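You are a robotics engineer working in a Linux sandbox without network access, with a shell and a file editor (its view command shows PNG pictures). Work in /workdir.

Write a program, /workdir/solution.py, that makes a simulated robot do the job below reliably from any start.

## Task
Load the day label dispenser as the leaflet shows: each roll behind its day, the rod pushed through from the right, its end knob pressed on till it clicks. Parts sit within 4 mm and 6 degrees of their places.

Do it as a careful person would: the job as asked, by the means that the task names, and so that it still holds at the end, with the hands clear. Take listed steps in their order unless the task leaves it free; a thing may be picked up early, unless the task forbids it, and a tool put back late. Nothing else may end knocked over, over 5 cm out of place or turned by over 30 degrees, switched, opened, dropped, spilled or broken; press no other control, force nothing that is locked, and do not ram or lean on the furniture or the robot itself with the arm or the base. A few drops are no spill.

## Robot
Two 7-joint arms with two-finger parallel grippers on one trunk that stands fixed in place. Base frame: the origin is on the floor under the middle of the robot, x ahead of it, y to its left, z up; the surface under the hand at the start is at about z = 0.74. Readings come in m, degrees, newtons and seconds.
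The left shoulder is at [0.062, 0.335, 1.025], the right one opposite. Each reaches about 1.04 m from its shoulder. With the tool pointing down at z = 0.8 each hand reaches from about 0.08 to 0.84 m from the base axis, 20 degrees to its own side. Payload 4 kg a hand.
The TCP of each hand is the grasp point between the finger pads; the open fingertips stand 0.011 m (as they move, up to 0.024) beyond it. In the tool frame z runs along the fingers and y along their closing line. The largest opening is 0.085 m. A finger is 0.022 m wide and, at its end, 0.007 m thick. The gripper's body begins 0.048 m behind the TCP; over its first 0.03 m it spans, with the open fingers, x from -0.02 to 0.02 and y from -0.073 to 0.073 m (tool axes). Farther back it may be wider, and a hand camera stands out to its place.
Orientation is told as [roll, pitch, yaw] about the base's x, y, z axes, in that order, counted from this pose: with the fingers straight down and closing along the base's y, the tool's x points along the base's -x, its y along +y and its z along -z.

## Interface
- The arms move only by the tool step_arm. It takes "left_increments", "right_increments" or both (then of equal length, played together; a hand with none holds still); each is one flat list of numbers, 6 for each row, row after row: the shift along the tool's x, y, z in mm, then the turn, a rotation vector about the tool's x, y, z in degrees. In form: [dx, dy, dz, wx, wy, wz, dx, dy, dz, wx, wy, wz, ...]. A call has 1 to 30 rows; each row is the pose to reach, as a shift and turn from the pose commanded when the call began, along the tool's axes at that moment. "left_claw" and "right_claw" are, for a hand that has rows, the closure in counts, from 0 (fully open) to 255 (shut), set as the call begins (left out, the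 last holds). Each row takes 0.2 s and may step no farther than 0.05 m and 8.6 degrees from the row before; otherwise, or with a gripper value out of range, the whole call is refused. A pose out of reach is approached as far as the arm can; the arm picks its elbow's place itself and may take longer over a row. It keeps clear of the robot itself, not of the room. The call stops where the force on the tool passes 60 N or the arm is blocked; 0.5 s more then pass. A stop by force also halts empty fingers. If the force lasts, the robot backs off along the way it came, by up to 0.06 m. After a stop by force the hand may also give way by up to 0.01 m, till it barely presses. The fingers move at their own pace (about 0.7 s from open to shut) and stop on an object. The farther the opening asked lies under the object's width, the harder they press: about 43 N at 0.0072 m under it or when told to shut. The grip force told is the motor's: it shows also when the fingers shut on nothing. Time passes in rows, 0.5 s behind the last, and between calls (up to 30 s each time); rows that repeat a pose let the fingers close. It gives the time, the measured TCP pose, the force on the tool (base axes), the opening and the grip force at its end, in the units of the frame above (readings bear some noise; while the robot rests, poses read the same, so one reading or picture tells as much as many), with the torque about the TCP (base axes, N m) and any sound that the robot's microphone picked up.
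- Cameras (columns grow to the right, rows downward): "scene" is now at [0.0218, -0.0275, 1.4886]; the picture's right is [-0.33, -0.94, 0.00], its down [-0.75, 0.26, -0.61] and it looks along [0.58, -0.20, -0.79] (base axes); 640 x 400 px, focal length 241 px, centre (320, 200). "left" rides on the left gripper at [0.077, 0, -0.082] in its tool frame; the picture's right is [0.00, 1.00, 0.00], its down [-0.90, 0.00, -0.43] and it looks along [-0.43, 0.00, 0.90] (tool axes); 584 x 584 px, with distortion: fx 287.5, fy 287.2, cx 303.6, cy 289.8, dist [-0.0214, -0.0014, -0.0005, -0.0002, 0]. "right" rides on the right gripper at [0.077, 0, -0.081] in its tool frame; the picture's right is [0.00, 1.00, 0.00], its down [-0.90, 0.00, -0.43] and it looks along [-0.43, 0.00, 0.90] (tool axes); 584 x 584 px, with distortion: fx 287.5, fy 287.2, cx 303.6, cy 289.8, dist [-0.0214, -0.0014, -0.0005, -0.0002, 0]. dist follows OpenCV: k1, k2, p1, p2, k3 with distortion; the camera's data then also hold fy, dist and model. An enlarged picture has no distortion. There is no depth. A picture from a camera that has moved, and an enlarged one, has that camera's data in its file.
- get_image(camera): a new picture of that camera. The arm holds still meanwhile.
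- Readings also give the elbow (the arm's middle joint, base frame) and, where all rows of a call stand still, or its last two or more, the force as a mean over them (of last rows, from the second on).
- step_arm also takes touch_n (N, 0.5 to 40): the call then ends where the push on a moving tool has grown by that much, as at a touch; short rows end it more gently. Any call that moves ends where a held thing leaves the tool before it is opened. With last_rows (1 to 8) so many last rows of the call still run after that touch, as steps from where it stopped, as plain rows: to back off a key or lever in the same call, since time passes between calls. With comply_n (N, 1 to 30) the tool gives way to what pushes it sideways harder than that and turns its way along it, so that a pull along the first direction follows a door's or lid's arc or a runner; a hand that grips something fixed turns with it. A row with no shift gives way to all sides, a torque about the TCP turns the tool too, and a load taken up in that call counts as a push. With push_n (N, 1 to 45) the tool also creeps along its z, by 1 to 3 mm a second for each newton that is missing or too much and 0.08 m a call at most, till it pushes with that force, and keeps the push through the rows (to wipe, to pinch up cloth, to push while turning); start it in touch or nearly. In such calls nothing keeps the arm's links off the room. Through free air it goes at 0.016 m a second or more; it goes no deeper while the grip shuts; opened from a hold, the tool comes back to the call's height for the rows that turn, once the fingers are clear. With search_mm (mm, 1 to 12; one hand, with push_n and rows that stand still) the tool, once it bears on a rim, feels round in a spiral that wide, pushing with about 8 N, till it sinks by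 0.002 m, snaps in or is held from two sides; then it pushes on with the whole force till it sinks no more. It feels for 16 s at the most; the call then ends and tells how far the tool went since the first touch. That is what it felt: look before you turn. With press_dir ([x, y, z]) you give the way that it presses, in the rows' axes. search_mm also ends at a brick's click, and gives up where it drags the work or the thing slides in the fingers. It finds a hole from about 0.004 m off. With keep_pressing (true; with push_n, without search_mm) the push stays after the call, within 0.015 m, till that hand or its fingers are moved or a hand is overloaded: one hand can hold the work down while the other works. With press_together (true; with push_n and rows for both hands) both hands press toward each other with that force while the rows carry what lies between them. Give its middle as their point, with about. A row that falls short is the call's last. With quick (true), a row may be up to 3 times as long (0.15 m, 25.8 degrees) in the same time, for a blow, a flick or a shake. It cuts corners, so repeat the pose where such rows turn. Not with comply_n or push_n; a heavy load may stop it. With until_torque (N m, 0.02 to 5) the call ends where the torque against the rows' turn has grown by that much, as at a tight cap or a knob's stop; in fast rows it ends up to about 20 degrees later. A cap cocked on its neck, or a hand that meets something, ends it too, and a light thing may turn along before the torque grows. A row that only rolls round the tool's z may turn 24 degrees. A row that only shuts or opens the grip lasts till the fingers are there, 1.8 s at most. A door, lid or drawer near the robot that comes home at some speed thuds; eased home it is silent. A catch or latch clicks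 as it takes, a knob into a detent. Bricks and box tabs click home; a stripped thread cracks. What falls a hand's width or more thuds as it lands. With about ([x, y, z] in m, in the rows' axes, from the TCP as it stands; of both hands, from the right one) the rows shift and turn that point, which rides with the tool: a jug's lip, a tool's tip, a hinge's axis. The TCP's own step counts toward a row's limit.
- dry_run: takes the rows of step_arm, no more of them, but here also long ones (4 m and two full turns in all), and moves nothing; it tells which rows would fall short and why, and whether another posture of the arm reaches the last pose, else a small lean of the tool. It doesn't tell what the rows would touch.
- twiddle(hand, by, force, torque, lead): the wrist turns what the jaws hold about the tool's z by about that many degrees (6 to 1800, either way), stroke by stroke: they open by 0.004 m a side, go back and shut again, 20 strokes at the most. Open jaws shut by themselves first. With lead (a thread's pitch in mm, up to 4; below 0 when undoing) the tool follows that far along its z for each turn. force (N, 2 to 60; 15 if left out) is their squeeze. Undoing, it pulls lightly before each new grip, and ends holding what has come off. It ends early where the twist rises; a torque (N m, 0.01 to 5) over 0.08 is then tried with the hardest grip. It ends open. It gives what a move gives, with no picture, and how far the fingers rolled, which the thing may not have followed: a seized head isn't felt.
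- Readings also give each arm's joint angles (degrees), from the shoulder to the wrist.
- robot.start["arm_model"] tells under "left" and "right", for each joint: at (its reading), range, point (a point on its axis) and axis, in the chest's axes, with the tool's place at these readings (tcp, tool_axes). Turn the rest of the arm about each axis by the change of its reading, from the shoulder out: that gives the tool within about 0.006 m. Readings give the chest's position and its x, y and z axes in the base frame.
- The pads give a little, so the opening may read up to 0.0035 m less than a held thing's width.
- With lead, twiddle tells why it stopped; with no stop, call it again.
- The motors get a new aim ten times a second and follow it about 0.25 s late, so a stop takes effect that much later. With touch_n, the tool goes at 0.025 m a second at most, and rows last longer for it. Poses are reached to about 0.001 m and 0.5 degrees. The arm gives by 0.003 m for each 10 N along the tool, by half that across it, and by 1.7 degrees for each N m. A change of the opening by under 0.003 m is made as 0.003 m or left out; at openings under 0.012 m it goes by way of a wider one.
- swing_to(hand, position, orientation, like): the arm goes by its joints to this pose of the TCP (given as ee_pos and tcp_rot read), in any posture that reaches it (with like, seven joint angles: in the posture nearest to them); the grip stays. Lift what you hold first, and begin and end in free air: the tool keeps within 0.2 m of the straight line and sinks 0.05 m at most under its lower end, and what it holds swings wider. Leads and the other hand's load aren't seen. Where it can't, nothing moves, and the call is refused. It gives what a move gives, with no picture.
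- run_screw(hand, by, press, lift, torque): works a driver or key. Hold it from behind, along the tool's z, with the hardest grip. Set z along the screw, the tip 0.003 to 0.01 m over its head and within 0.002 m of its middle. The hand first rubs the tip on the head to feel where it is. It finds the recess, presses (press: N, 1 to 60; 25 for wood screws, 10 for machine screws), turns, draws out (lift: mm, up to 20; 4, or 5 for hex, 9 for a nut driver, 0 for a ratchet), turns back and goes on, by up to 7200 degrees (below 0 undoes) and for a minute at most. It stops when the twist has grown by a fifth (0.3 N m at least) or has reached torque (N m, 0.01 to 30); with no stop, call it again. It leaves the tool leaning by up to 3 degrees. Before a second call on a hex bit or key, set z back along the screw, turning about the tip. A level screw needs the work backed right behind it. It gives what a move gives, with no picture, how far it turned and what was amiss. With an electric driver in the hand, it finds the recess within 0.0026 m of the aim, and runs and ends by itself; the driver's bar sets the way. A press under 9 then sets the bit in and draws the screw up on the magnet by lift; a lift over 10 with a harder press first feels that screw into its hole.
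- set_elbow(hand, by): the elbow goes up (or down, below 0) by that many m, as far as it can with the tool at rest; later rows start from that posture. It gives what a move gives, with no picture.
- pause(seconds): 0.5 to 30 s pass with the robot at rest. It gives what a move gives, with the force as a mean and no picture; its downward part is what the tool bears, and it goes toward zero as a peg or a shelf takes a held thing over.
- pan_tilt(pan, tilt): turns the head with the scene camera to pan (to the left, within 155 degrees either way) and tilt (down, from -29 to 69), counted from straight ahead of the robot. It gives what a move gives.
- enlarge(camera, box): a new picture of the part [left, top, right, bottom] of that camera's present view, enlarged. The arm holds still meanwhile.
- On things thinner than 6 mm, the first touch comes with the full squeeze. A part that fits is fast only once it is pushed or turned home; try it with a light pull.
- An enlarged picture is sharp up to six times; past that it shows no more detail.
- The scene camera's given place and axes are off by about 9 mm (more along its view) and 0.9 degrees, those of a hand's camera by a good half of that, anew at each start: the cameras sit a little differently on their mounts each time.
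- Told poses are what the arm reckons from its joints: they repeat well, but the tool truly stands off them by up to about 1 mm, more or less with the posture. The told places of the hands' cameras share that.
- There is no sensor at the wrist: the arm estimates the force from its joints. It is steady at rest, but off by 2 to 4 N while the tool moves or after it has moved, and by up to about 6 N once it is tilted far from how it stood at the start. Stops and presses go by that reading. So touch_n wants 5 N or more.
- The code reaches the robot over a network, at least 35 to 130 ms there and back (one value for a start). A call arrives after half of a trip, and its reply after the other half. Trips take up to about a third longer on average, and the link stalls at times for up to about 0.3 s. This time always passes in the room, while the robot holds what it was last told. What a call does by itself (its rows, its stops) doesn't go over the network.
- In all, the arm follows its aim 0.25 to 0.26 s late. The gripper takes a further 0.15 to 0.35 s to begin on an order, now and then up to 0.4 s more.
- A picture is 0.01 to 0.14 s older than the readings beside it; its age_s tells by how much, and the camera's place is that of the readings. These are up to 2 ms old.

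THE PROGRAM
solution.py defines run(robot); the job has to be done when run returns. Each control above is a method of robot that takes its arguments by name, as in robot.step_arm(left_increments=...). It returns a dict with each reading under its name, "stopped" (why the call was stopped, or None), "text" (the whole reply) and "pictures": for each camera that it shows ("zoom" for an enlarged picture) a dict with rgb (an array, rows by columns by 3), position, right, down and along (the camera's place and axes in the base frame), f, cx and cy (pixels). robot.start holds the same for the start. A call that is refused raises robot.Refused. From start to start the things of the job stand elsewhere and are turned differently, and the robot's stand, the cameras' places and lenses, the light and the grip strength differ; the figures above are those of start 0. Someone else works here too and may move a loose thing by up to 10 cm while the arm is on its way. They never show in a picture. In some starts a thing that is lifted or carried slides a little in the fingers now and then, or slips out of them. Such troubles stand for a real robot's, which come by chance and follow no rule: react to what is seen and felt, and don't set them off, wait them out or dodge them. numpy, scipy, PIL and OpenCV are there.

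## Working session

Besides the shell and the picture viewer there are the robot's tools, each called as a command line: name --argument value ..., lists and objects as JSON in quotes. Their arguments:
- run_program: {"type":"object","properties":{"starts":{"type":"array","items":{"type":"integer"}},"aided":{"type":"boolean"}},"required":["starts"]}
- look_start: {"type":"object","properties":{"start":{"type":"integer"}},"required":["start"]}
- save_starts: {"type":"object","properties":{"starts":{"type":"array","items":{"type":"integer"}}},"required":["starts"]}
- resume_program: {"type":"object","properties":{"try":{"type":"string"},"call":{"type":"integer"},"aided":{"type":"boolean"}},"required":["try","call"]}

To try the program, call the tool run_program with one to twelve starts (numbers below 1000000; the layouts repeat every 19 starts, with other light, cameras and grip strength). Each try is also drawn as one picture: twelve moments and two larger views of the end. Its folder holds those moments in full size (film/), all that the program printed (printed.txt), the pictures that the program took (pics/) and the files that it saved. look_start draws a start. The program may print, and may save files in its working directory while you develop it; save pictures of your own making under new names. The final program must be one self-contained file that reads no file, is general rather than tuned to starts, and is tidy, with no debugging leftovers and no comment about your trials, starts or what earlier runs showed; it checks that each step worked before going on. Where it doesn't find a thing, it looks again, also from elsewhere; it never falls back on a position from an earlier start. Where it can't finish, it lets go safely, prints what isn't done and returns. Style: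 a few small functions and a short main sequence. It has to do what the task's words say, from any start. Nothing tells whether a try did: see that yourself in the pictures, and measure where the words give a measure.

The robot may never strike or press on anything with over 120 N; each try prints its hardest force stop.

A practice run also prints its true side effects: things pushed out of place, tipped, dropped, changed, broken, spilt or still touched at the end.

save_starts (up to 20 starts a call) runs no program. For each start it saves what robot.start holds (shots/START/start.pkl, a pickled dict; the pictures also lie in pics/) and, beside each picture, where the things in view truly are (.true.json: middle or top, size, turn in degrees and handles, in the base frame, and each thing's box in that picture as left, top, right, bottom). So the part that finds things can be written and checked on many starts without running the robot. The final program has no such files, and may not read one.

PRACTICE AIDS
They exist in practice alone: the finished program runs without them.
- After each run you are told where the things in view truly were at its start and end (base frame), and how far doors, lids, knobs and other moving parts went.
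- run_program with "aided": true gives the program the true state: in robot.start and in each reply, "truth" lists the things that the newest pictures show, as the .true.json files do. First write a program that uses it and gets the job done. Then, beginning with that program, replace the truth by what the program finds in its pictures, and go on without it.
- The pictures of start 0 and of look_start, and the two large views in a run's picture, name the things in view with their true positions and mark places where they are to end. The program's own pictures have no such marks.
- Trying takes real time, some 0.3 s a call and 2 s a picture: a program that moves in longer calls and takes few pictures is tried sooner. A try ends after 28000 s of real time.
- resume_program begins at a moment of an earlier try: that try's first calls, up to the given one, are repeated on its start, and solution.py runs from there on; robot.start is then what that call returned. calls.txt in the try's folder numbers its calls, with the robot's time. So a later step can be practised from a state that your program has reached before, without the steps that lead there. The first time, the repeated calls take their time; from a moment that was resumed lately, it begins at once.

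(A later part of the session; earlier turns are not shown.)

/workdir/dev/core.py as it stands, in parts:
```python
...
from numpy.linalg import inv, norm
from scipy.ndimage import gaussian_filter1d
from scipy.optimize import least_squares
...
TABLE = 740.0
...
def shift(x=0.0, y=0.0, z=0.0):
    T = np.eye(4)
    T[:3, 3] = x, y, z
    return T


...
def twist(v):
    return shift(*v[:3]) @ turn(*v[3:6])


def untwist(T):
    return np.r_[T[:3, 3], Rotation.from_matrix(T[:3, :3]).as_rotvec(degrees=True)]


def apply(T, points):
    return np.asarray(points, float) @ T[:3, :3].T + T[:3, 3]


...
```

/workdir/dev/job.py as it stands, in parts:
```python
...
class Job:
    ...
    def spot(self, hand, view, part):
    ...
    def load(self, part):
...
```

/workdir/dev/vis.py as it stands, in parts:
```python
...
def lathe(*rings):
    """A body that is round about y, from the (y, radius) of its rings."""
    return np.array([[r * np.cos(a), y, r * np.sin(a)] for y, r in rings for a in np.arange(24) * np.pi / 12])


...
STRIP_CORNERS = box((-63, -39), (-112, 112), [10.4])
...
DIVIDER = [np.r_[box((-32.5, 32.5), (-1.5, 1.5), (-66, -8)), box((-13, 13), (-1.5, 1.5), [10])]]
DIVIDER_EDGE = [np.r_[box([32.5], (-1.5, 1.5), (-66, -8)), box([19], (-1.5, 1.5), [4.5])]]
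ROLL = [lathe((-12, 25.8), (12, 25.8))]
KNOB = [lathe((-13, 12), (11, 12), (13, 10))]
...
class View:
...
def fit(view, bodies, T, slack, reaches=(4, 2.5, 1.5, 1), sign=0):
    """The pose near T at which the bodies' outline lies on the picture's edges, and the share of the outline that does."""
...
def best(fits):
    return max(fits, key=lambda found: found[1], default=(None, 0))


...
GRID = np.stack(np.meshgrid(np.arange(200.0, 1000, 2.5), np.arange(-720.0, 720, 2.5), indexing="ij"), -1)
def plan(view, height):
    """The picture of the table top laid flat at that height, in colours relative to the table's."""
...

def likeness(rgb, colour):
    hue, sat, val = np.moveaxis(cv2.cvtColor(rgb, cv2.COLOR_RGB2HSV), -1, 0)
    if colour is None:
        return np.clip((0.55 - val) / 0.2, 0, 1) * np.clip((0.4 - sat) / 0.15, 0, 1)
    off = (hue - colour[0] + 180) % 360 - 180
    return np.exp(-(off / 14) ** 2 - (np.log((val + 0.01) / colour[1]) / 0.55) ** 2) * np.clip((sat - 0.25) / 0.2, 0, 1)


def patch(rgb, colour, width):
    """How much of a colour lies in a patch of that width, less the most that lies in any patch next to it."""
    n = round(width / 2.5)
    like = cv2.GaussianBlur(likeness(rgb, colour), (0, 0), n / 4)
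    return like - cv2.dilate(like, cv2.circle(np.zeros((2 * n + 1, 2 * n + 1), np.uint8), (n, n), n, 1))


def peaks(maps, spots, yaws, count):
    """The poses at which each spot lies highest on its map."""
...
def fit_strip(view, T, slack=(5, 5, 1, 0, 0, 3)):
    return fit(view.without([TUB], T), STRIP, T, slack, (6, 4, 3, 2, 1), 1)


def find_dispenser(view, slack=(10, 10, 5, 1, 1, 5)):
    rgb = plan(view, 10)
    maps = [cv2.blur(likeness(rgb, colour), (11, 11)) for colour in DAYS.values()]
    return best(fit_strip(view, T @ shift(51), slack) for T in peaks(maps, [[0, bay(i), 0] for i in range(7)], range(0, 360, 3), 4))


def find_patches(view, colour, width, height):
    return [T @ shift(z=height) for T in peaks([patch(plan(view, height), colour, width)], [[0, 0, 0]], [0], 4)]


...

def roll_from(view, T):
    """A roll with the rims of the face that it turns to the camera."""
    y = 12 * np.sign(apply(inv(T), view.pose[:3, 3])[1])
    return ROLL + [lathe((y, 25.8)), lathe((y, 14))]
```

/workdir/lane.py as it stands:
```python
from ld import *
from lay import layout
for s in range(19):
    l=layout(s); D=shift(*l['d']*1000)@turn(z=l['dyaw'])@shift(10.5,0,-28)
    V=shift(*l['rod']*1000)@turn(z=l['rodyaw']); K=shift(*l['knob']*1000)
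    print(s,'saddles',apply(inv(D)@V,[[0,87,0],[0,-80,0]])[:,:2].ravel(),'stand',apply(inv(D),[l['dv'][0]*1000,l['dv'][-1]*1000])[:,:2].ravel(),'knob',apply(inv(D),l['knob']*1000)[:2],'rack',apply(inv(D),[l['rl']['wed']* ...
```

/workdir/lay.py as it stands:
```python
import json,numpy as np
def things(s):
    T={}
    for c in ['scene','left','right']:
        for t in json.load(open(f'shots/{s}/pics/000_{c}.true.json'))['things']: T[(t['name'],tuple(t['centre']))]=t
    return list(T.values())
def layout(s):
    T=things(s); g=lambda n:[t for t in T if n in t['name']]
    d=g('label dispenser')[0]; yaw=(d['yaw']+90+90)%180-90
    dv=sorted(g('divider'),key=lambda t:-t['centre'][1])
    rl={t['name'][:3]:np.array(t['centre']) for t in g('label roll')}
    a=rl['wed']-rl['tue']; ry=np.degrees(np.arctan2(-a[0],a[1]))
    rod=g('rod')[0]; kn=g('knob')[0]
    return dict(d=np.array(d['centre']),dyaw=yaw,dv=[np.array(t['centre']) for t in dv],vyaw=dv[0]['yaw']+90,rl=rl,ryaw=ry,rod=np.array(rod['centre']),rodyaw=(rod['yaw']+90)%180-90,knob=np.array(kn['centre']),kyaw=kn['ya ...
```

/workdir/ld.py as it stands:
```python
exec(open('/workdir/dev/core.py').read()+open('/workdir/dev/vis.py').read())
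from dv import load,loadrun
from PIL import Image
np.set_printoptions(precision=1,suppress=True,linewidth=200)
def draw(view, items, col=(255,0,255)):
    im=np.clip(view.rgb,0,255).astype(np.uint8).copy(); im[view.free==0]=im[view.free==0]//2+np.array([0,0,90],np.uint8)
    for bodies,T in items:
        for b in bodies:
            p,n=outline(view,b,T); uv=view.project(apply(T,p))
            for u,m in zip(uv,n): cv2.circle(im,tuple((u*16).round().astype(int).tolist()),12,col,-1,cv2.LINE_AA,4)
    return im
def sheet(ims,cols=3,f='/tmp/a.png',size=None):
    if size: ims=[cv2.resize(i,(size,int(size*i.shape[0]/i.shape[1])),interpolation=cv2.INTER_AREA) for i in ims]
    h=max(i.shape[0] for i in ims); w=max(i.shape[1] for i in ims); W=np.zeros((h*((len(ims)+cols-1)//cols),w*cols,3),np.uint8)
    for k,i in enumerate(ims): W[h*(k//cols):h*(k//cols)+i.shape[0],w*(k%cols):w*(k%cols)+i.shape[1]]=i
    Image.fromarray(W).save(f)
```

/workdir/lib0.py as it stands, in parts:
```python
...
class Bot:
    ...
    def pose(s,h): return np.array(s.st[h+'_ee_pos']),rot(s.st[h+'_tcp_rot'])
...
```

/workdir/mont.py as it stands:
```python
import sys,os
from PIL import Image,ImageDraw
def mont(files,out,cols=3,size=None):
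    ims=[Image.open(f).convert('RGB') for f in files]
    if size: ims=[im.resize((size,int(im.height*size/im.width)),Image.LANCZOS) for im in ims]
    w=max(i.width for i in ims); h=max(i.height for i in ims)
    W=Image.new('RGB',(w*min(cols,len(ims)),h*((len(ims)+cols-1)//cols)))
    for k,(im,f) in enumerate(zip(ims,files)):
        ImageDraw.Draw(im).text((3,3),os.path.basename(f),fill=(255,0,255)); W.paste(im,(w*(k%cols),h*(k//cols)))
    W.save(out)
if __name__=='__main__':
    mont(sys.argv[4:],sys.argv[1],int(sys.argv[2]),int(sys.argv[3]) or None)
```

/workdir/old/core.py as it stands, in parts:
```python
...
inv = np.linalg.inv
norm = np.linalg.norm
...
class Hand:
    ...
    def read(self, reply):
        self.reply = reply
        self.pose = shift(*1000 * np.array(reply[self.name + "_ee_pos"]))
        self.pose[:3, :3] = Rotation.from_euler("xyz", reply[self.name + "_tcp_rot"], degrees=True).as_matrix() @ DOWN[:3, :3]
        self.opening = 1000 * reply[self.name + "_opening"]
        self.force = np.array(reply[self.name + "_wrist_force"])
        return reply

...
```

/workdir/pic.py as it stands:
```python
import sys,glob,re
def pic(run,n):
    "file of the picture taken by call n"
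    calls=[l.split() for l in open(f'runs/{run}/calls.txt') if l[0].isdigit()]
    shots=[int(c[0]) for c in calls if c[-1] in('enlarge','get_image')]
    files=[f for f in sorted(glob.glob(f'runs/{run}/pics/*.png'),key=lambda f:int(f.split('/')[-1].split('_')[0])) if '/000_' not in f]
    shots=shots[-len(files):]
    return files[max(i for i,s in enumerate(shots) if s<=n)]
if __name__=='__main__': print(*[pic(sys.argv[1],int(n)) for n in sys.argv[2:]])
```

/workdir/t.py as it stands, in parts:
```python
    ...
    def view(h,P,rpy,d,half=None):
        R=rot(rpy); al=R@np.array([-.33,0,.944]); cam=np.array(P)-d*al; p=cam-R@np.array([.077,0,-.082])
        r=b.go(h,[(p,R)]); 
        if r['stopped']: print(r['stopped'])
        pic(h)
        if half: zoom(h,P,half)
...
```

```bash
cd /workdir && cat > t11.py <<'E'
import pickle,glob,itertools,sys
exec(open('dev/core.py').read()+open('dev/vis.py').read())
def proj(P,pose,f,c):
    q=apply(inv(pose),P); return c+f*q[:,:2]/q[:,2:]
def solve(V,base,free_f=False):
    def misses(v):
        corners = apply(base @ twist([*v[6:9], 0, 0, v[9]]), STRIP_CORNERS)
        e=[(proj(corners, told @ twist(v[:6]),f*(1+v[10]/100*free_f),c) - uv).ravel() * 220 / f[0] / 0.3 for _,_,_,told,f,c,uv,_ in V]
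        return np.concatenate(e + [v[:6] / [5, 5, 5, 0.5, 0.5, 0.5], [base[2, 3] + v[8] - TABLE, v[10]]])
    r=least_squares(misses,np.zeros(11),loss='soft_l1'); return r.x,r.fun.std()
data=[]
for fn in sorted(glob.glob('runs/019*/cal.pkl')):
    C=pickle.load(open(fn,'rb'))
    for h in('left','right'):
        V=[c for c in C if c[0]==h][-13:]
        x,s=solve([v for v in V if v[2]>.85],V[0][7]); x2,s2=solve([v for v in V if v[2]>.85],V[0][7],True)
        B=V[0][7]@twist([*x[6:9],0,0,x[9]])
        print(fn[5:16],h,sum(v[2]>.85 for v in V),x[:6].round(2),round(s,2),untwist(B).round(1)[[0,1,2,5]],'f%',x2[10].round(2),round(s2,2))
        data.append((V,x))
for sub in [(0,1,2,3,4),(0,1,2,3,4,5,11),(0,3,4,5,6,10,11),(0,1,2,4,5,7,11,12),(0,3,4,7,12),(1,2,4,5,6,10,11),(0,1,2,3,4,5,6,10,11)]:
    E=np.array([solve([V[i] for i in sub if V[i][2]>.85],V[0][7])[0][:6]-x[:6] for V,x in data])
    print(sub,np.sqrt((E**2).mean(0)).round(2))
E
python t11.py
```

```text
019_start1/ left 9 [-1.39 -0.8  -0.13  0.43 -0.46 -0.1 ] 0.72 [658.4  92.1 739.6 -11.3] f% -0.13 0.72
019_start1/ right 12 [-2.66 -1.25  1.73  0.13  0.14  0.29] 0.41 [659.7  91.5 739.7 -11.3] f% 0.02 0.41
019_start10 left 13 [ 4.84  2.38  4.85 -0.1  -0.1   0.25] 0.63 [614.3  30.5 740.6   1.6] f% -0.24 0.61
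019_start10 right 13 [-3.8  -0.82  3.93 -0.02  0.08 -0.55] 0.51 [614.   31.3 740.7   1.6] f% -0.05 0.5
019_start12 left 4 [-4.33 -1.45 18.35 -0.1  -0.08 -0.18] 0.63 [739.7 103.6 740.1   4.8] f% -0.02 0.63
019_start12 right 12 [ 3.61 -1.14 -4.56  0.33 -0.12  0.1 ] 0.39 [739.4 103.9 739.    4.9] f% -0.04 0.39
019_start2/ left 12 [ 0.44 -0.07 -0.91  0.1  -0.39 -0.  ] 0.32 [618.1  95.6 740.6  -3.5] f% 0.06 0.32
019_start2/ right 13 [ 2.   -3.84  1.14 -0.17 -0.21  0.29] 0.48 [617.8  96.  739.3  -3.5] f% -0.06 0.48
019_start4/ left 13 [-1.4   0.41  6.24  0.36 -0.14  0.24] 0.48 [658.6 -75.1 740.6  -5.2] f% -0.05 0.47
019_start4/ right 11 [ 5.14 -0.56  0.53  0.3   0.21 -0.37] 0.36 [658.4 -74.9 740.   -5.2] f% 0.03 0.36
019_start6/ left 13 [ 0.86  1.29  6.86 -0.59 -0.04  0.14] 0.83 [554.3 113.9 740.3  -7.7] f% -0.04 0.83
019_start6/ right 11 [-1.35  4.18 -7.03 -0.48 -0.29 -1.12] 0.42 [554.6 112.7 739.8  -7.8] f% -0.1 0.42
019_start7/ left 13 [ 0.22 -0.23 -2.6   0.03 -0.17 -0.3 ] 0.65 [623.3 194.1 740.2 -20.6] f% 0.06 0.65
019_start7/ right 13 [-1.23 -0.52  1.03 -0.47  0.55 -0.08] 0.62 [622.9 192.3 739.3 -20.7] f% -0.38 0.52
(0, 1, 2, 3, 4) [3.14 1.74 0.84 0.07 0.05 0.06]
(0, 1, 2, 3, 4, 5, 11) [1.16 0.36 0.37 0.07 0.02 0.06]
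(0, 3, 4, 5, 6, 10, 11) [1.18 0.4  0.35 0.07 0.07 0.06]
(0, 1, 2, 4, 5, 7, 11, 12) [0.18 0.31 0.14 0.06 0.04 0.03]
(0, 3, 4, 7, 12) [0.39 0.28 0.2  0.05 0.13 0.38]
(1, 2, 4, 5, 6, 10, 11) [1.16 0.5  4.91 0.06 0.03 0.05]
(0, 1, 2, 3, 4, 5, 6, 10, 11) [1.16 0.34 0.36 0.05 0.02 0.05]
```

```bash
cd /workdir && python - <<'E'
import pickle,numpy as np
for s in (1,12,6):
    C=pickle.load(open(f'runs/019_start{s}/cal.pkl','rb'))
    print(s,[round(float(c[2]),2) for c in C])
E
python lane.py 2>/dev/null | cut -c1-200; ls runs/019_start12/pics | head -12; python mont.py /tmp/a.png 4 450 $(python pic.py 019_start12 8 10 12 14) $(python pic.py 019_start4 290 295 302 303)
```

```text
1 [1.0, 1.0, 1.0, 0.66, 1.0, 0.79, 1.0, 0.76, 1.0, 1.0, 0.72, 1.0, 1.0, 1.0, 1.0, 1.0, 1.0, 1.0, 1.0, 1.0, 1.0, 1.0, 1.0, 0.51, 1.0, 1.0]
12 [1.0, 0.72, 0.68, 0.33, 0.77, 0.44, 0.67, 0.77, 1.0, 1.0, 0.76, 0.76, 0.97, 1.0, 1.0, 1.0, 1.0, 1.0, 1.0, 1.0, 1.0, 1.0, 1.0, 0.76, 1.0, 1.0]
6 [1.0, 1.0, 1.0, 1.0, 1.0, 1.0, 1.0, 1.0, 1.0, 1.0, 1.0, 1.0, 1.0, 1.0, 1.0, 1.0, 1.0, 1.0, 0.73, 1.0, 0.64, 1.0, 1.0, 1.0, 1.0, 1.0]
0 saddles [ 138.1  -48.6  172.9 -211.9] stand [ -97.2 -264.7  -67.6 -473.1] knob [ 87.9 227.4] rack [-156.5  224.4 -172.1 -111.5]
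1 saddles [  67.6 -184.8  158.6 -324.9] stand [ -12.6 -251.    -1.4 -460.7] knob [ 24.7 227.9] rack [-176.6  152.1 -117.4 -178.7]
2 saddles [ 125.8 -230.2  128.7 -397.2] stand [ -74.5 -193.6  -91.5 -402.8] knob [127.  165.4] rack [-162.4  223.4 -153.8 -112.7]
3 saddles [  11.5 -216.4   43.3 -380.4] stand [ -97.9 -220.2 -111.6 -429.8] knob [-89.2 161.4] rack [-233.7  202.3 -172.1 -127.7]
4 saddles [ 125.3 -177.2  168.6 -338.5] stand [ -40.8 -193.4   45.2 -384.6] knob [-68.4 295.1] rack [-193.1  251.  -161.8  -83.5]
5 saddles [  50.3 -270.8   -9.6 -426.7] stand [-103.7 -288.5 -147.5 -493.5] knob [-27.7 169.1] rack [-191.5  214.8 -170.  -120.8]
6 saddles [ 144.9 -125.7  193.7 -285.4] stand [ -95.8 -276.6   28.9 -445.9] knob [-17.1 190.9] rack [-175.9  285.8 -160.   -50.3]
7 saddles [ 200.3 -102.5  249.1 -262.2] stand [  51.1 -266.6  163.2 -444.2] knob [-79.  242.6] rack [-261.   186.6 -144.3 -128.5]
8 saddles [   0.6 -262.8  -42.6 -424.1] stand [-215.6 -237.8 -135.8 -431.8] knob [104.4 207. ] rack [-140.   299.9 -207.4  -28.9]
9 saddles [ 142.9 -123.6  140.  -290.5] stand [  -6.2 -175.3  -24.1 -383.6] knob [ 22.9 226.8] rack [-160.7  247.9 -140.4  -87.7]
10 saddles [  65.4 -261.8   59.6 -428.7] stand [ -20.3 -222.8  -41.6 -432.2] knob [-36.7 225.1] rack [-179.7  283.1 -138.3  -49.6]
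11 saddles [ 113.9 -204.8  171.  -361.8] stand [   4.3 -262.4  -54.5 -464.7] knob [ 40.8 244.6] rack [-204.   170.  -151.5 -161.9]
12 saddles [  95.4  -61.8  110.  -228.2] stand [-126.  -161.5  -94.  -369.1] knob [124.6 155.8] rack [-160.4  306.2 -181.7  -29.2]
13 saddles [  -7.4 -204.7   12.9 -370.4] stand [ -90.8 -161.5 -121.7 -369.4] knob [-44.3 262. ] rack [-165.3  326.  -165.4   -9.9]
14 saddles [  45.1 -180.5   42.2 -347.5] stand [-184.1 -126.3 -183.2 -335.5] knob [ 64.5 173.2] rack [-220.2  371.5 -180.7   38.1]
15 saddles [ 107.9 -193.5  145.4 -356.2] stand [ -73.1 -253.5   52.3 -421.5] knob [ -8.6 173.5] rack [-166.4  235.8 -139.3  -99.4]
16 saddles [ -67.2 -233.9 -174.5 -361.9] stand [-299.6  -47.3 -379.2 -241.8] knob [113.9 195.8] rack [ -62.7  321.1 -177.1    4.8]
17 saddles [ -18.5 -257.4   27.6 -417.9] stand [-110.5 -264.  -103.5 -474. ] knob [156.5 141. ] rack [-170.5  297.  -152.5  -38. ]
18 saddles [ 127.4 -190.8   81.4 -351.3] stand [-106.4 -165.9 -136.3 -373.9] knob [150.3 266.7] rack [-158.1  356.4 -163.2   20.1]
000_left.json
000_left.png
000_right.json
000_right.png
000_scene.json
000_scene.png
002_left.json
002_left.png
004_right.json
004_right.png
010_zoom.json
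010_zoom.png
```

View /tmp/a.png

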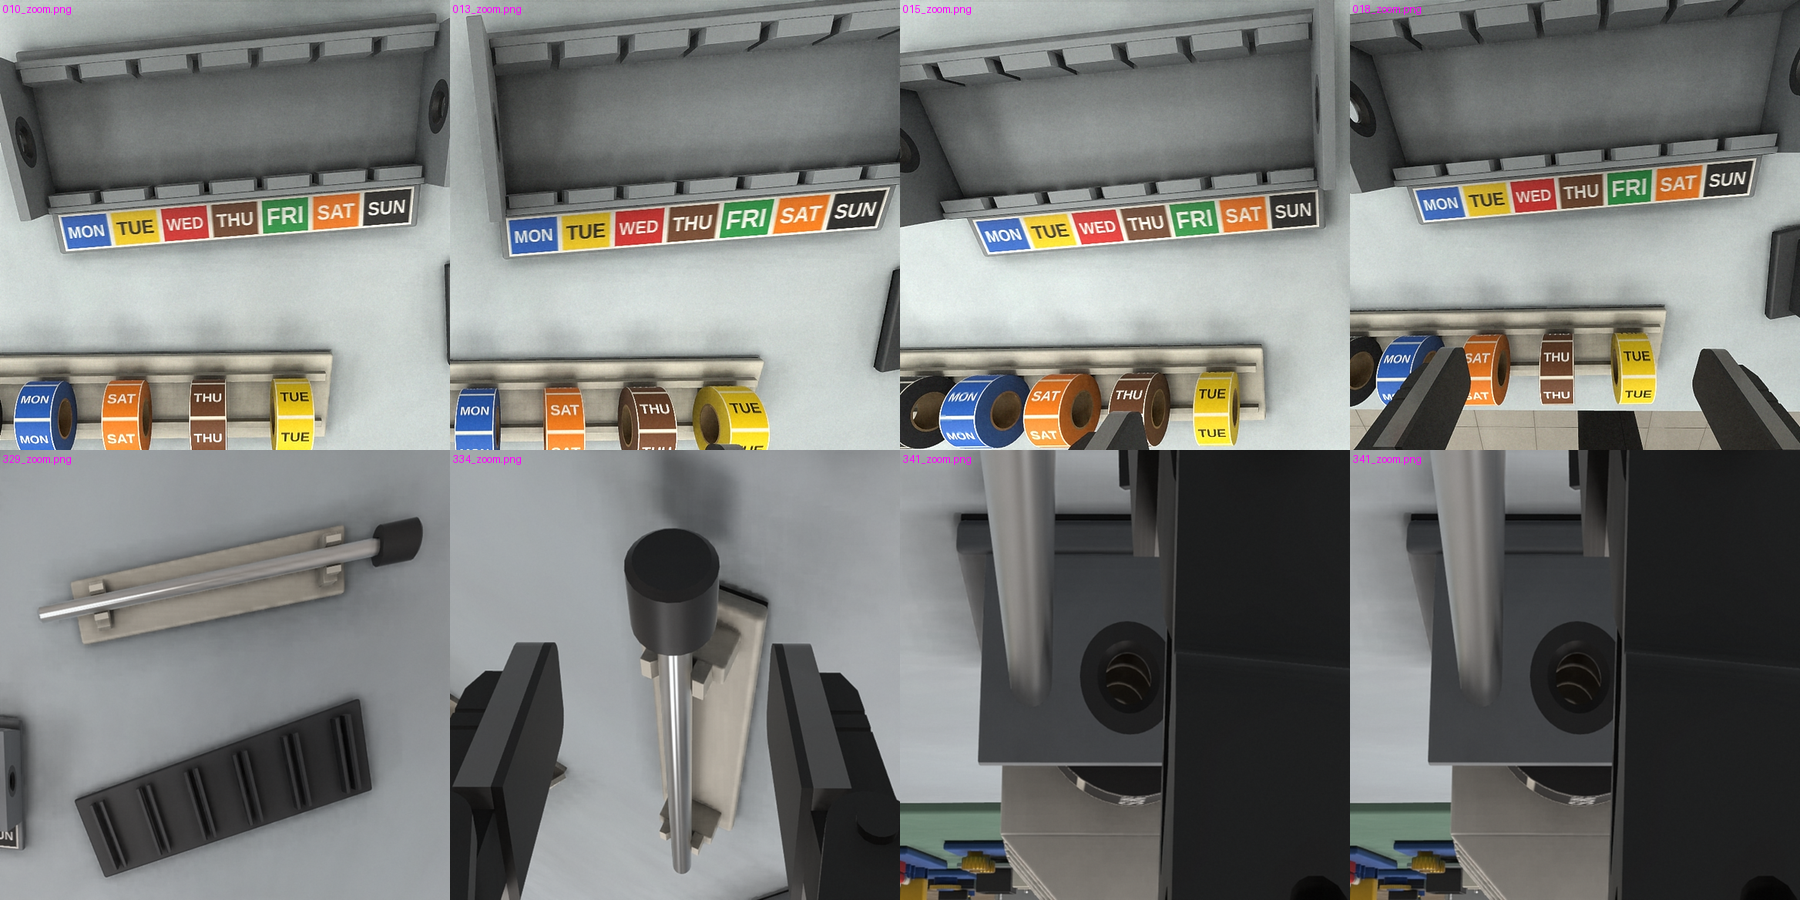

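```bash
cd /workdir && cat ld.py; cat > t12.py <<'E'
from ld import *
import pickle,glob,time
for s in (12,1,6):
    C=pickle.load(open(f'runs/019_start{s}/cal.pkl','rb'))
    F=sorted(glob.glob(f'runs/019_start{s}/pics/*_zoom.png'))[:26]
    for c,f in zip(C,F):
        if c[2]>.85: continue
        v=View(load(f[:-4])); T0,q0=find_dispenser(v)
        T1,q1=fit_strip(v,T0,(10,10,10,1,1,3))
        T2,q2=best(fit_strip(v,T0@shift(x,0,z),(10,10,10,1,1,3)) for x in (-3,0,3) for z in (0,))
        print(s,round(c[2],2),[round(float(q),2) for q in (q0,q1,q2)],untwist(inv(T0)@T2).round(1),untwist(inv(c[7])@T2).round(1))
E
python t12.py
```

```text
exec(open('/workdir/dev/core.py').read()+open('/workdir/dev/vis.py').read())
from dv import load,loadrun
from PIL import Image
np.set_printoptions(precision=1,suppress=True,linewidth=200)
def draw(view, items, col=(255,0,255)):
    im=np.clip(view.rgb,0,255).astype(np.uint8).copy(); im[view.free==0]=im[view.free==0]//2+np.array([0,0,90],np.uint8)
    for bodies,T in items:
        for b in bodies:
            p,n=outline(view,b,T); uv=view.project(apply(T,p))
            for u,m in zip(uv,n): cv2.circle(im,tuple((u*16).round().astype(int).tolist()),12,col,-1,cv2.LINE_AA,4)
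    return im
def sheet(ims,cols=3,f='/tmp/a.png',size=None):
    if size: ims=[cv2.resize(i,(size,int(size*i.shape[0]/i.shape[1])),interpolation=cv2.INTER_AREA) for i in ims]
    h=max(i.shape[0] for i in ims); w=max(i.shape[1] for i in ims); W=np.zeros((h*((len(ims)+cols-1)//cols),w*cols,3),np.uint8)
    for k,i in enumerate(ims): W[h*(k//cols):h*(k//cols)+i.shape[0],w*(k%cols):w*(k%cols)+i.shape[1]]=i
    Image.fromarray(W).save(f)
12 0.72 [0.72, 0.77, 0.77] [ 0.5 -0.   3.2 -3.5  0.1  0.6] [ 8.3 -5.4 16.6  0.2  1.2  0.7]
12 0.68 [0.68, 0.7, 0.7] [-0.  -0.   0.1 -0.1  0.2  0. ] [  8.3 -14.3   8.1  -1.3   0.8   0.9]
12 0.32 [0.3, 0.31, 0.31] [ 3.9  2.7 -2.5  0.6  1.8  3. ] [-286.5   41.2   -5.1   -1.3    0.6  177.2]
12 0.77 [0.77, 0.74, 0.75] [-0.2  0.1  3.3  0.7 -1.9  0.2] [ 3.7  0.1 14.4  3.5 -3.2  1.8]
12 0.44 [0.74, 0.74, 0.74] [-0.4 -0.9  3.8 -0.2 -2.2  0.1] [ 3.7 -1.7 10.2  1.8 -4.5  1.7]
12 0.67 [0.71, 0.68, 0.71] [-0.1  1.  -1.1 -1.2  2.   0.4] [-6.1 -1.   3.9  0.6  3.1  0.5]
12 0.77 [0.19, 0.22, 0.22] [-3.   6.7 -4.   0.2  0.3  1.3] [144.  123.8  -2.5   0.9   1.  -67.2]
12 0.76 [0.76, 1.0, 1.0] [-4.2  3.9  7.   1.2  1.1  0.6] [ 7.9  5.3 19.5  0.4 -1.5  0.8]
12 0.76 [0.72, 0.75, 0.75] [-0.   0.  -0.2  0.   0.3  0. ] [ 4.8 -1.8  7.1  2.5  1.3  0.5]
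12 0.76 [0.76, 0.74, 1.0] [ 7.   0.   1.4  0.  -1.3  0. ] [-4.1 -3.4 -5.3 -0.4  1.3  0.3]
1 0.66 [0.2, 0.18, 0.22] [ 0.1 -2.7  3.3  0.6  0.3  1. ] [-329.5  -97.5    5.4    0.7    0.3  152.1]
1 0.79 [0.79, 0.77, 1.0] [-4.8  0.1  1.2  0.  -1.5  0.1] [-6.2 -2.2 -0.7 -0.   0.2 -0. ]
1 0.76 [0.76, 0.72, 1.0] [ 6.9 -0.1  0.9 -0.  -0.9 -0.1] [-5.8 -1.4 -3.7  0.2  1.9  0.1]
1 0.72 [0.27, 0.25, 0.25] [-0.   1.  -1.3 -0.3  0.6  0. ] [-90.2 -90.1   5.5  -0.8   0.8  24.5]
1 0.51 [0.25, 0.31, 0.32] [ 0.5  4.5 -8.2  1.4  0.4  0.1] [-215.   -81.   -12.     1.    -2.6 -169.4]
6 0.73 [0.73, 0.74, 1.0] [-4.9  0.   0.4  0.  -0.4  0. ] [ -3.3  -6.9 -10.3  -0.7   0.6  -1.1]
6 0.64 [0.54, 0.68, 0.68] [ 1.3  7.7  1.9  0.   0.1 -0. ] [-29.4   4.1   1.7  -0.2  -0.  179.5]
```

```bash
cd /workdir && python - <<'E'
import pickle
d=pickle.load(open('shots/0/start.pkl','rb'))
m=d['arm_model']['left']
print(m.keys() if isinstance(m,dict) else type(m))
for j in m['joints'] if 'joints' in m else []: print(j['range'],j['at'])
E
python mont.py /tmp/a.png 4 450 $(python pic.py 019_start12 325 332 334 353 180 270) $(python pic.py 019_start10 134 135); grep -n "knob" runs/019_start12/log.txt | cut -c1-150
```

```text
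dict_keys(['at', 'range', 'point', 'axis', 'slides', 'tcp', 'tool_axes'])
115:321 spot knob 1.00 [852.1 269.7 759.1 0.00 0.00 -26.0]
116:323 hover knob left 1.00 [850.2 270.0 759.6 0.00 0.00 -25.8] [-1.8 -0.62 0.53 0.00 0.00 0.25]
119:331 held knob 1.00 24.0 [-0.71 -1.11 0.70 0.10 0.00 -0.01]
```

View /tmp/a.png

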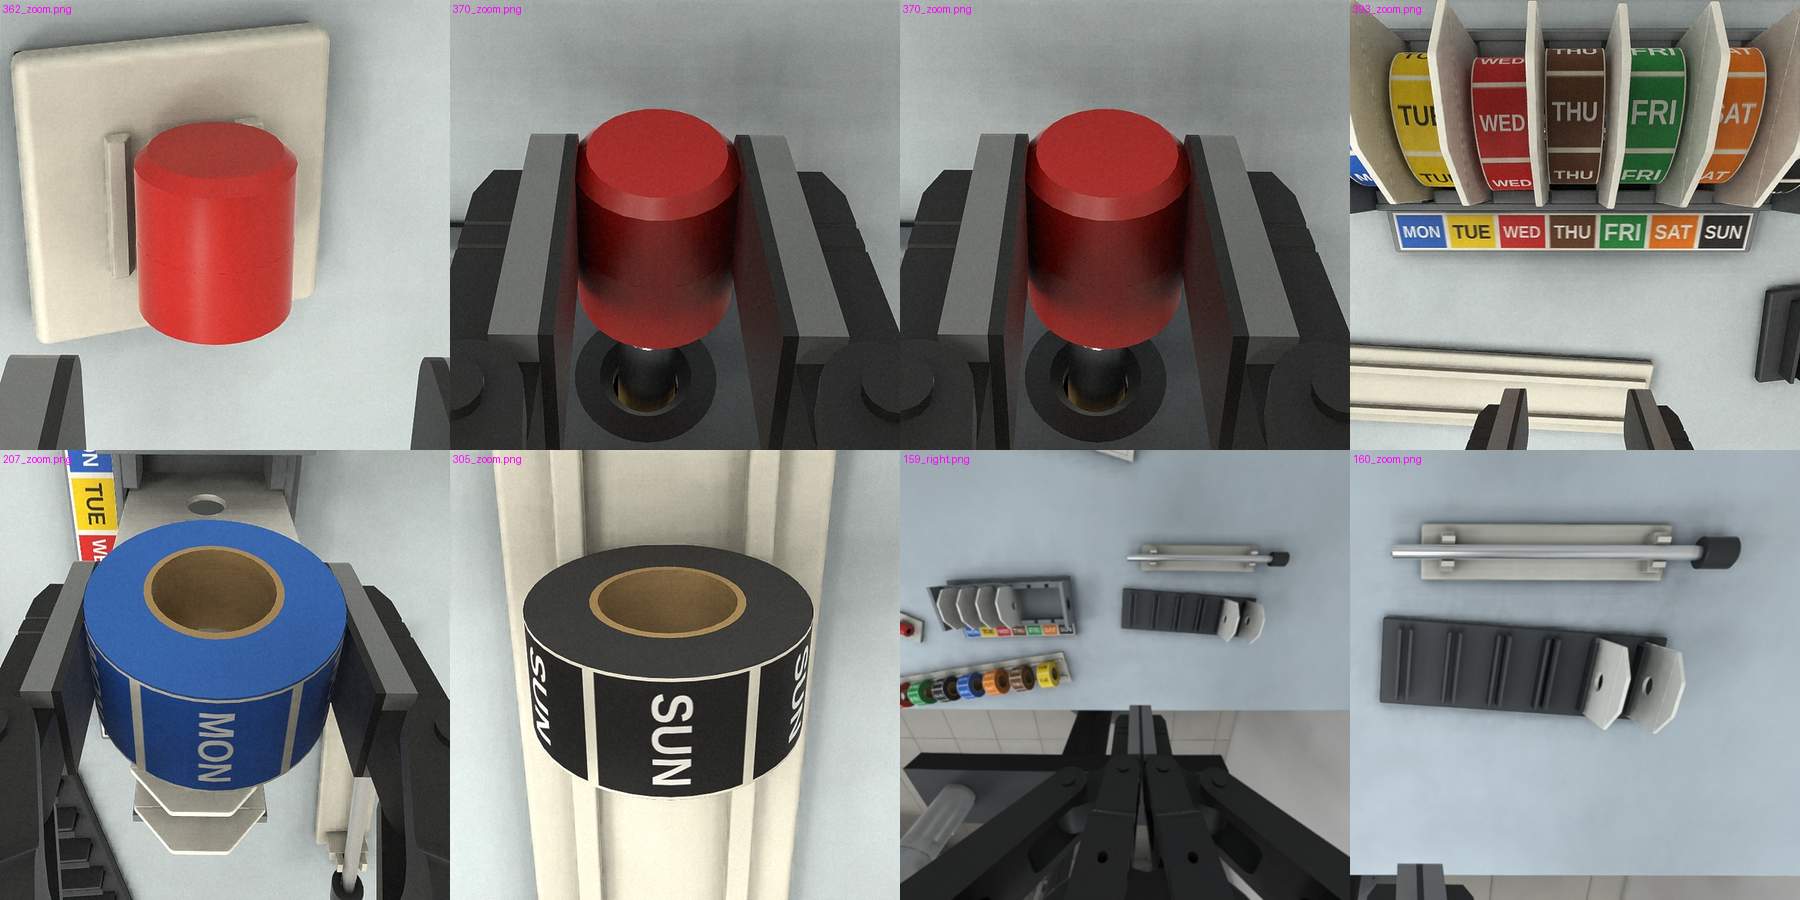

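```bash
cd /workdir && python - <<'E'
import pickle
d=pickle.load(open('shots/0/start.pkl','rb'))
m=d['arm_model']['left']
print(m['range'],m['slides'])
E
cp dev/job.py old/job_v1.py; cp dev/vis.py old/vis_v1.py; cp dev/hand.py old/hand_v1.py; cat dv.py | head -20; cat dev/t.py
```

```text
[[-175.0, 175.0], [-126.0, 126.0], [-175.0, 175.0], [2.0, 145.0], [-175.0, 175.0], [-117.0, 117.0], [-175.0, 175.0]] [False, False, False, False, False, False, False]
import numpy as np, cv2, json, glob, os
from PIL import Image
from scipy.spatial.transform import Rotation as Rot
from scipy.optimize import least_squares
from scipy.ndimage import map_coordinates
def load(f):
    f=f.replace('.png','').replace('.json','')
    d=json.load(open(f+'.json')); d={k:(np.array(v) if isinstance(v,list) else v) for k,v in d.items()}
    d['rgb']=np.array(Image.open(f+'.png').convert('RGB')); d['name']=os.path.basename(f); return d
def loadrun(run):
    out=[];cam=None
    for f in sorted(glob.glob(run+'/pics/*.png')):
        p=load(f); k=p['name'].split('_')[1]
        if k!='zoom': cam=k
        p['cam']=cam; out.append(p)
    return out
def campose(p,c=None):
    A=np.stack([p['right'],p['down'],p['along']],1); u,_,vt=np.linalg.svd(A); A=u@vt; o=p['position']
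    if c is not None: o=o+A@c[:3]; A=A@Rot.from_rotvec(c[3:6]).as_matrix()
    return o,A

def _run(robot):
    job = _restore(robot, '/workdir/runs/016_start0/state324.pkl')
    job.cap()
    job.sight(job.call(job.left))
    job.left.look()
```

```bash
cd /workdir && cat > t13.py <<'E'
from ld import *
import glob
ims=[]
for f in ['runs/019_start7/pics/206_left.png']+[sorted(glob.glob(f'runs/{r}/pics/*_right.png'))[k] for r,k in(('019_start7',-1),('018_start4',3),('018_start9',2),('019_start6',2),('019_start12',2))]:
    v=View(load(f)); rgb=plan(v,8); hue,sat,val=np.moveaxis(cv2.cvtColor(rgb,cv2.COLOR_RGB2HSV),-1,0)
    warm=(rgb[...,0]-rgb[...,2])/(rgb[...,0]+rgb[...,2]+.01)
    c=np.clip((warm-.03)/.04,0,1)*np.clip((.27-warm)/.07,0,1)*np.clip((val-.45)/.3,0,1)
    cr=lambda a:a[40:260,90:480][::-1,::-1]
    ims.append(np.vstack([cr(np.clip(rgb*150,0,255)),cr(np.dstack([c*255]*3))]).astype(np.uint8))
sheet(ims,3,size=600)
E
python t13.py
```

```text
(no output)
```

View /tmp/a.png

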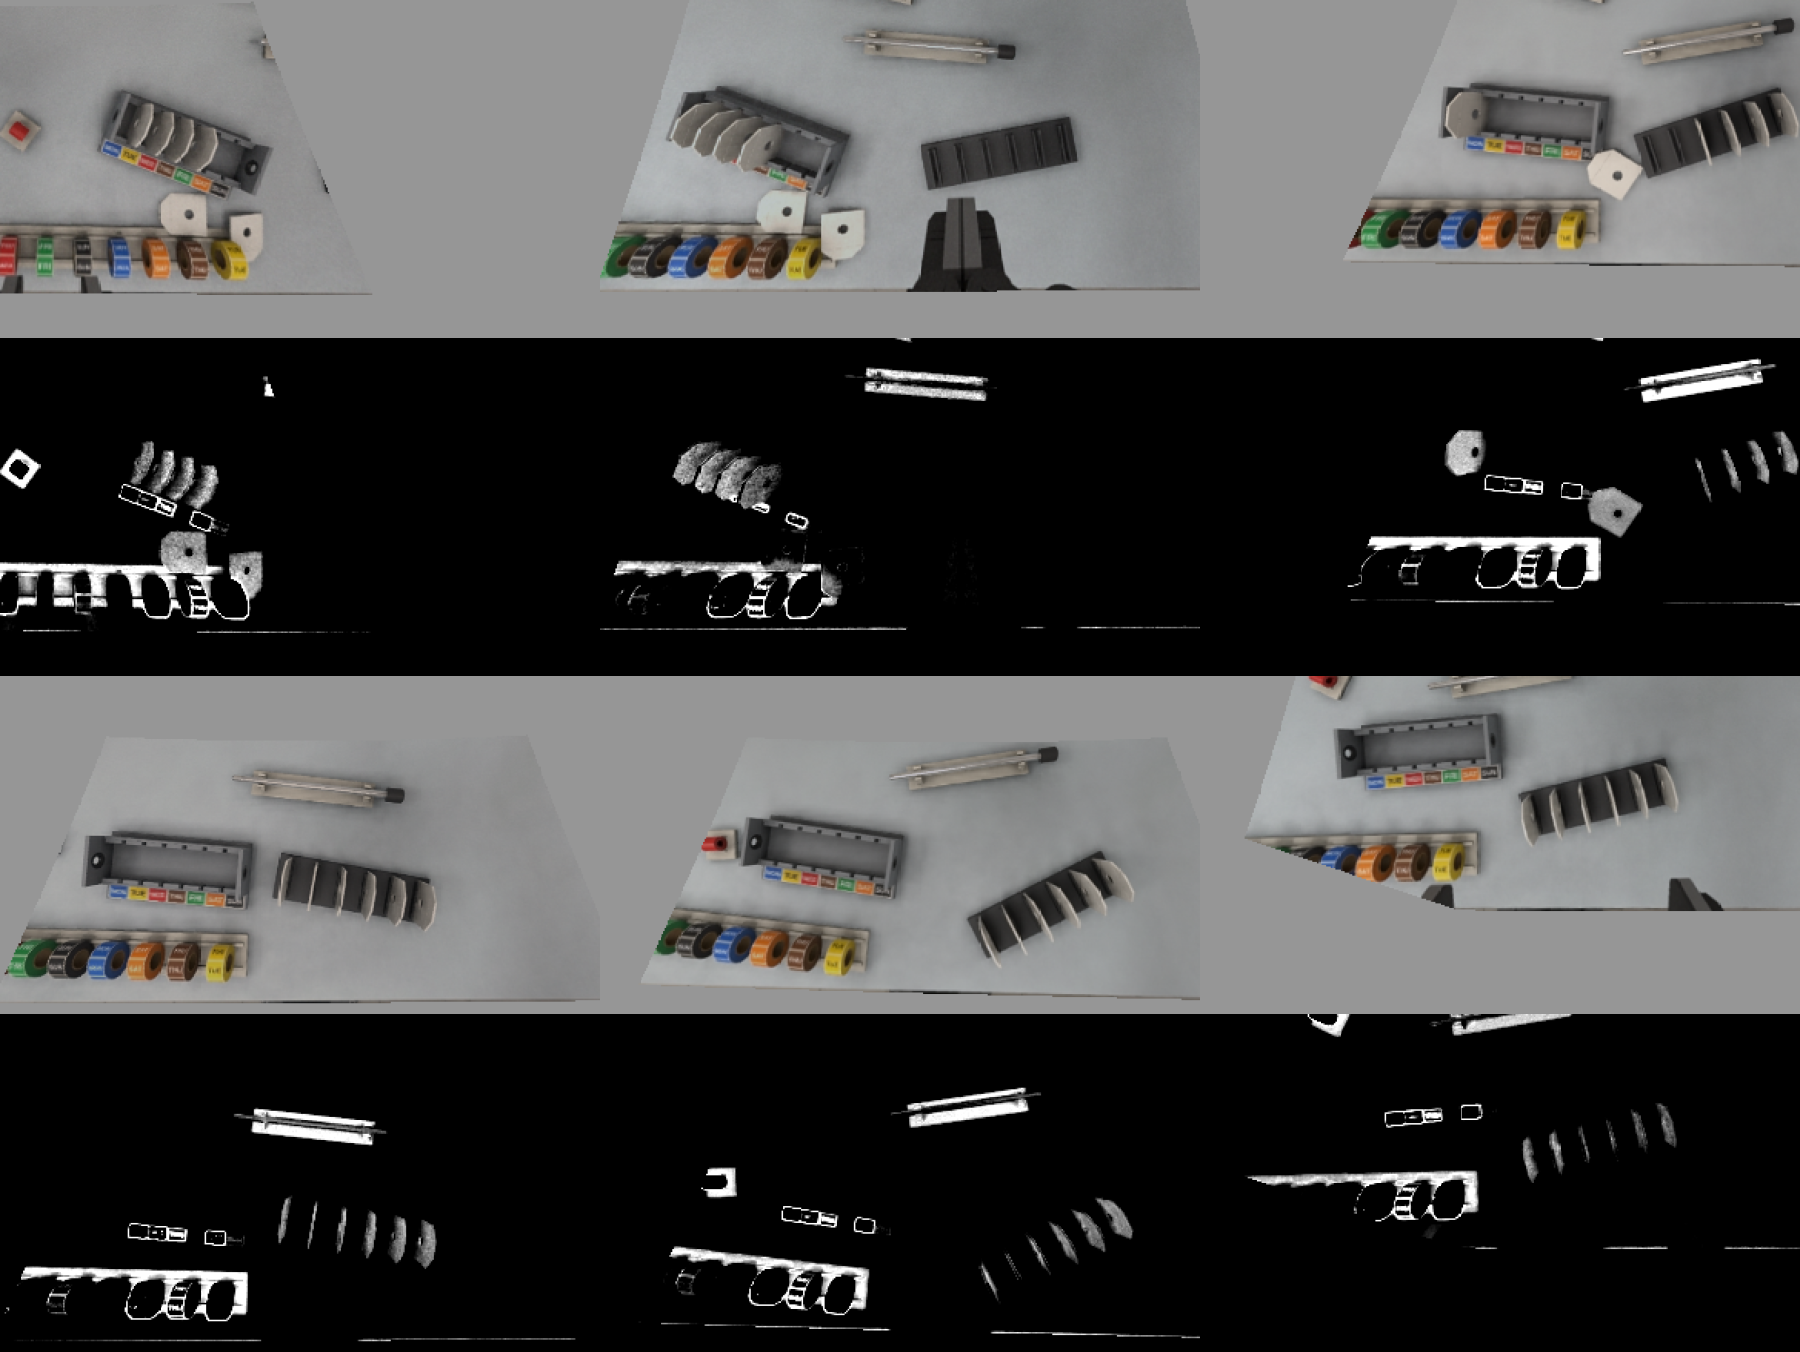

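```bash
cd /workdir && python - <<'E'
import re
s=open('dev/vis.py').read()
s=s.replace('''ROLL = [lathe''','''HOLE = np.array([0, 0, -38.0])
ROLL = [lathe''')
s=s.replace('''def likeness(rgb, colour):''','''def likeness(rgb, colour):
    """How much each pixel has the colour, given as hue and brightness; None stands for black."""''')
s=s.replace('''def patch(rgb, colour, width):
    """How much of a colour lies in a patch of that width, less the most that lies in any patch next to it."""
    n = round(width / 2.5)
    like = cv2.GaussianBlur(likeness(rgb, colour), (0, 0), n / 4)
    return like - cv2.dilate(like, cv2.circle(np.zeros((2 * n + 1, 2 * n + 1), np.uint8), (n, n), n, 1))


''','')
s=s.replace('''def find_patches(view, colour, width, height):
    return [T @ shift(z=height) for T in peaks([patch(plan(view, height), colour, width)], [[0, 0, 0]], [0], 4)]
''','''def find_patches(like, width, count=4):
    """The places of that width that stand higher on the map than all around them."""
    n = round(width / 2.5)
    like = cv2.GaussianBlur(like, (0, 0), n / 4)
    return peaks([like - cv2.dilate(like, cv2.circle(np.zeros((2 * n + 1, 2 * n + 1), np.uint8), (n, n), n, 1))], [[0, 0, 0]], [0], count)


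def cover(like, eye, body, poses):
    """For each pose, how much higher the map of the table lies just inside the body's shadow than just outside."""
    rays = body @ poses[:, :3, :3].transpose(0, 2, 1) + poses[:, None, :3, 3] - eye
    cast = (eye[:2] + rays[..., :2] * (TABLE - eye[2]) / rays[..., 2:] - GRID[0, 0]) / 2.5
    rim = np.take_along_axis(cast, (cast @ lathe((0, 1)).T[::2]).argmax(1)[..., None], 1)
    side = np.roll(rim, -1, 1) - rim
    length = norm(side, axis=2) + 1e-6
    out = 1.5 * side[..., ::-1] * [1, -1] / length[..., None]
    step = sum(-sign * map_coordinates(like, (rim + t * side + sign * out).T, order=1).T for t in (0.17, 0.5, 0.83) for sign in (-1, 1))
    return (step * length).sum(1) / (length.sum(1) + 20)


def tumble(like, eye, spot, body, mark):
    """Likely poses of a body that may lie any way up, with its mark on the ray from the eye to the spot."""
    dice = np.random.default_rng(0)
    poses = np.tile(np.eye(4), (4000, 1, 1))
    poses[:, :3, :3] = turns = Rotation.random(4000, dice).as_matrix()
    heights = dice.uniform(-60, 60, 4000).clip(0) - ((body - mark) @ turns[:, 2].T).min(0)
    poses[:, :3, 3] = spot + (eye - spot) * heights[:, None] / (eye[2] - TABLE) - turns @ mark
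    poses = poses[cover(like, eye, body, poses).argsort()[-30:]]
    for size in (1, 0.7, 0.4):
        nudges = np.array([twist(v) for v in dice.normal(0, size, (60, 6)) * [3, 3, 3, 7, 7, 7]] + [np.eye(4)])
        tried = poses[:, None] @ shift(*mark) @ nudges @ shift(*-mark)
        scores = cover(like, eye, body, tried.reshape(-1, 4, 4)).reshape(30, -1)
        poses = tried[np.arange(30), scores.argmax(1)]
    return poses[scores.max(1).argsort()[:-13:-1]]


def find_strays(view, part):
    """Yields likely poses for each place that looks like the part; a divider shows by the dark hole in its bright face."""
    rgb, eye = plan(view, 0), view.pose[:3, 3]
    if part.bodies is DIVIDER:
        for T in find_patches(-rgb.min(2), 15, 6):
            face = np.median(rgb[np.abs(norm(GRID - T[:2, 3], axis=2) - 15) < 2], 0)
            yield tumble(np.exp(-(norm(rgb / face - 1, axis=2) / 0.25) ** 2), eye, T[:3, 3], DIVIDER[0], HOLE)
    else:
        like = likeness(rgb, part.colour)
        for T in find_patches(like, 1.1 * part.width):
            yield tumble(like, eye, T[:3, 3], part.bodies[0], np.zeros(3))
''')
s=s[:s.index('def roll_from')]+'''def details(view, part, T):
    """A part's bodies with the rims of the face that it turns to the camera."""
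    side = np.sign(apply(inv(T), view.pose[:3, 3])[1])
    if part.bodies is ROLL:
        return ROLL + [lathe((12 * side, 25.8)), lathe((12 * side, 14))]
    if part.bodies is DIVIDER and part.astray:
        return DIVIDER + [lathe((1.5 * side, 6.5)) + HOLE]
    return part.bodies
'''
open('dev/vis.py','w').write(s)
s=open('dev/core.py').read()
s=s.replace('import gaussian_filter1d','import gaussian_filter1d, map_coordinates').replace('from scipy.spatial.transform','from scipy.spatial import ConvexHull\nfrom scipy.spatial.transform')
open('dev/core.py','w').write(s)
E
cat > t14.py <<'E'
from ld import *
import glob,time,types
ims=[]
part=types.SimpleNamespace(bodies=DIVIDER,astray=True)
for f in ['runs/019_start7/pics/206_left.png']+[sorted(glob.glob(f'runs/{r}/pics/*_right.png'))[k] for r,k in(('019_start7',-1),('018_start4',3))]:
    v=View(load(f)); items=[]
    t=time.time()
    for G in find_strays(v,part):
        t1=time.time()
        T,q=best(fit(v,details(v,part,T),T,(10,10,10,15,15,15),(4,2.5,1.5)) for T in G)
        print(round(q,2),apply(T,[0,0,-28]),'tilt',round(np.degrees(np.arccos(abs(T[2,1])))),round(t1-t,1),round(time.time()-t1,1)); t=time.time()
        items.append((details(v,part,T),T))
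    ims.append(draw(v,items)[60:400])
sheet(ims,3)
E
python t14.py
```

```text
0.95 [453.2  66.2 732.1] tilt 14 0.3 0.4
1.0 [492.8 173.  730.5] tilt 7 0.2 0.3
0.72 [604.7 286.7 786.1] tilt 82 0.2 0.4
0.4 [574.2  -5.9 791.3] tilt 42 0.1 0.4
0.99 [460.8  88.3 739.4] tilt 15 0.2 0.2
0.95 [498.2 193.9 734.9] tilt 7 0.1 0.2
1.0 [ 565.8 -189.1  740.2] tilt 10 0.2 0.2
0.59 [634.1  40.8 779.4] tilt 52 0.1 0.4
0.6 [621.8 -32.4 795.2] tilt 78 0.2 0.4
```

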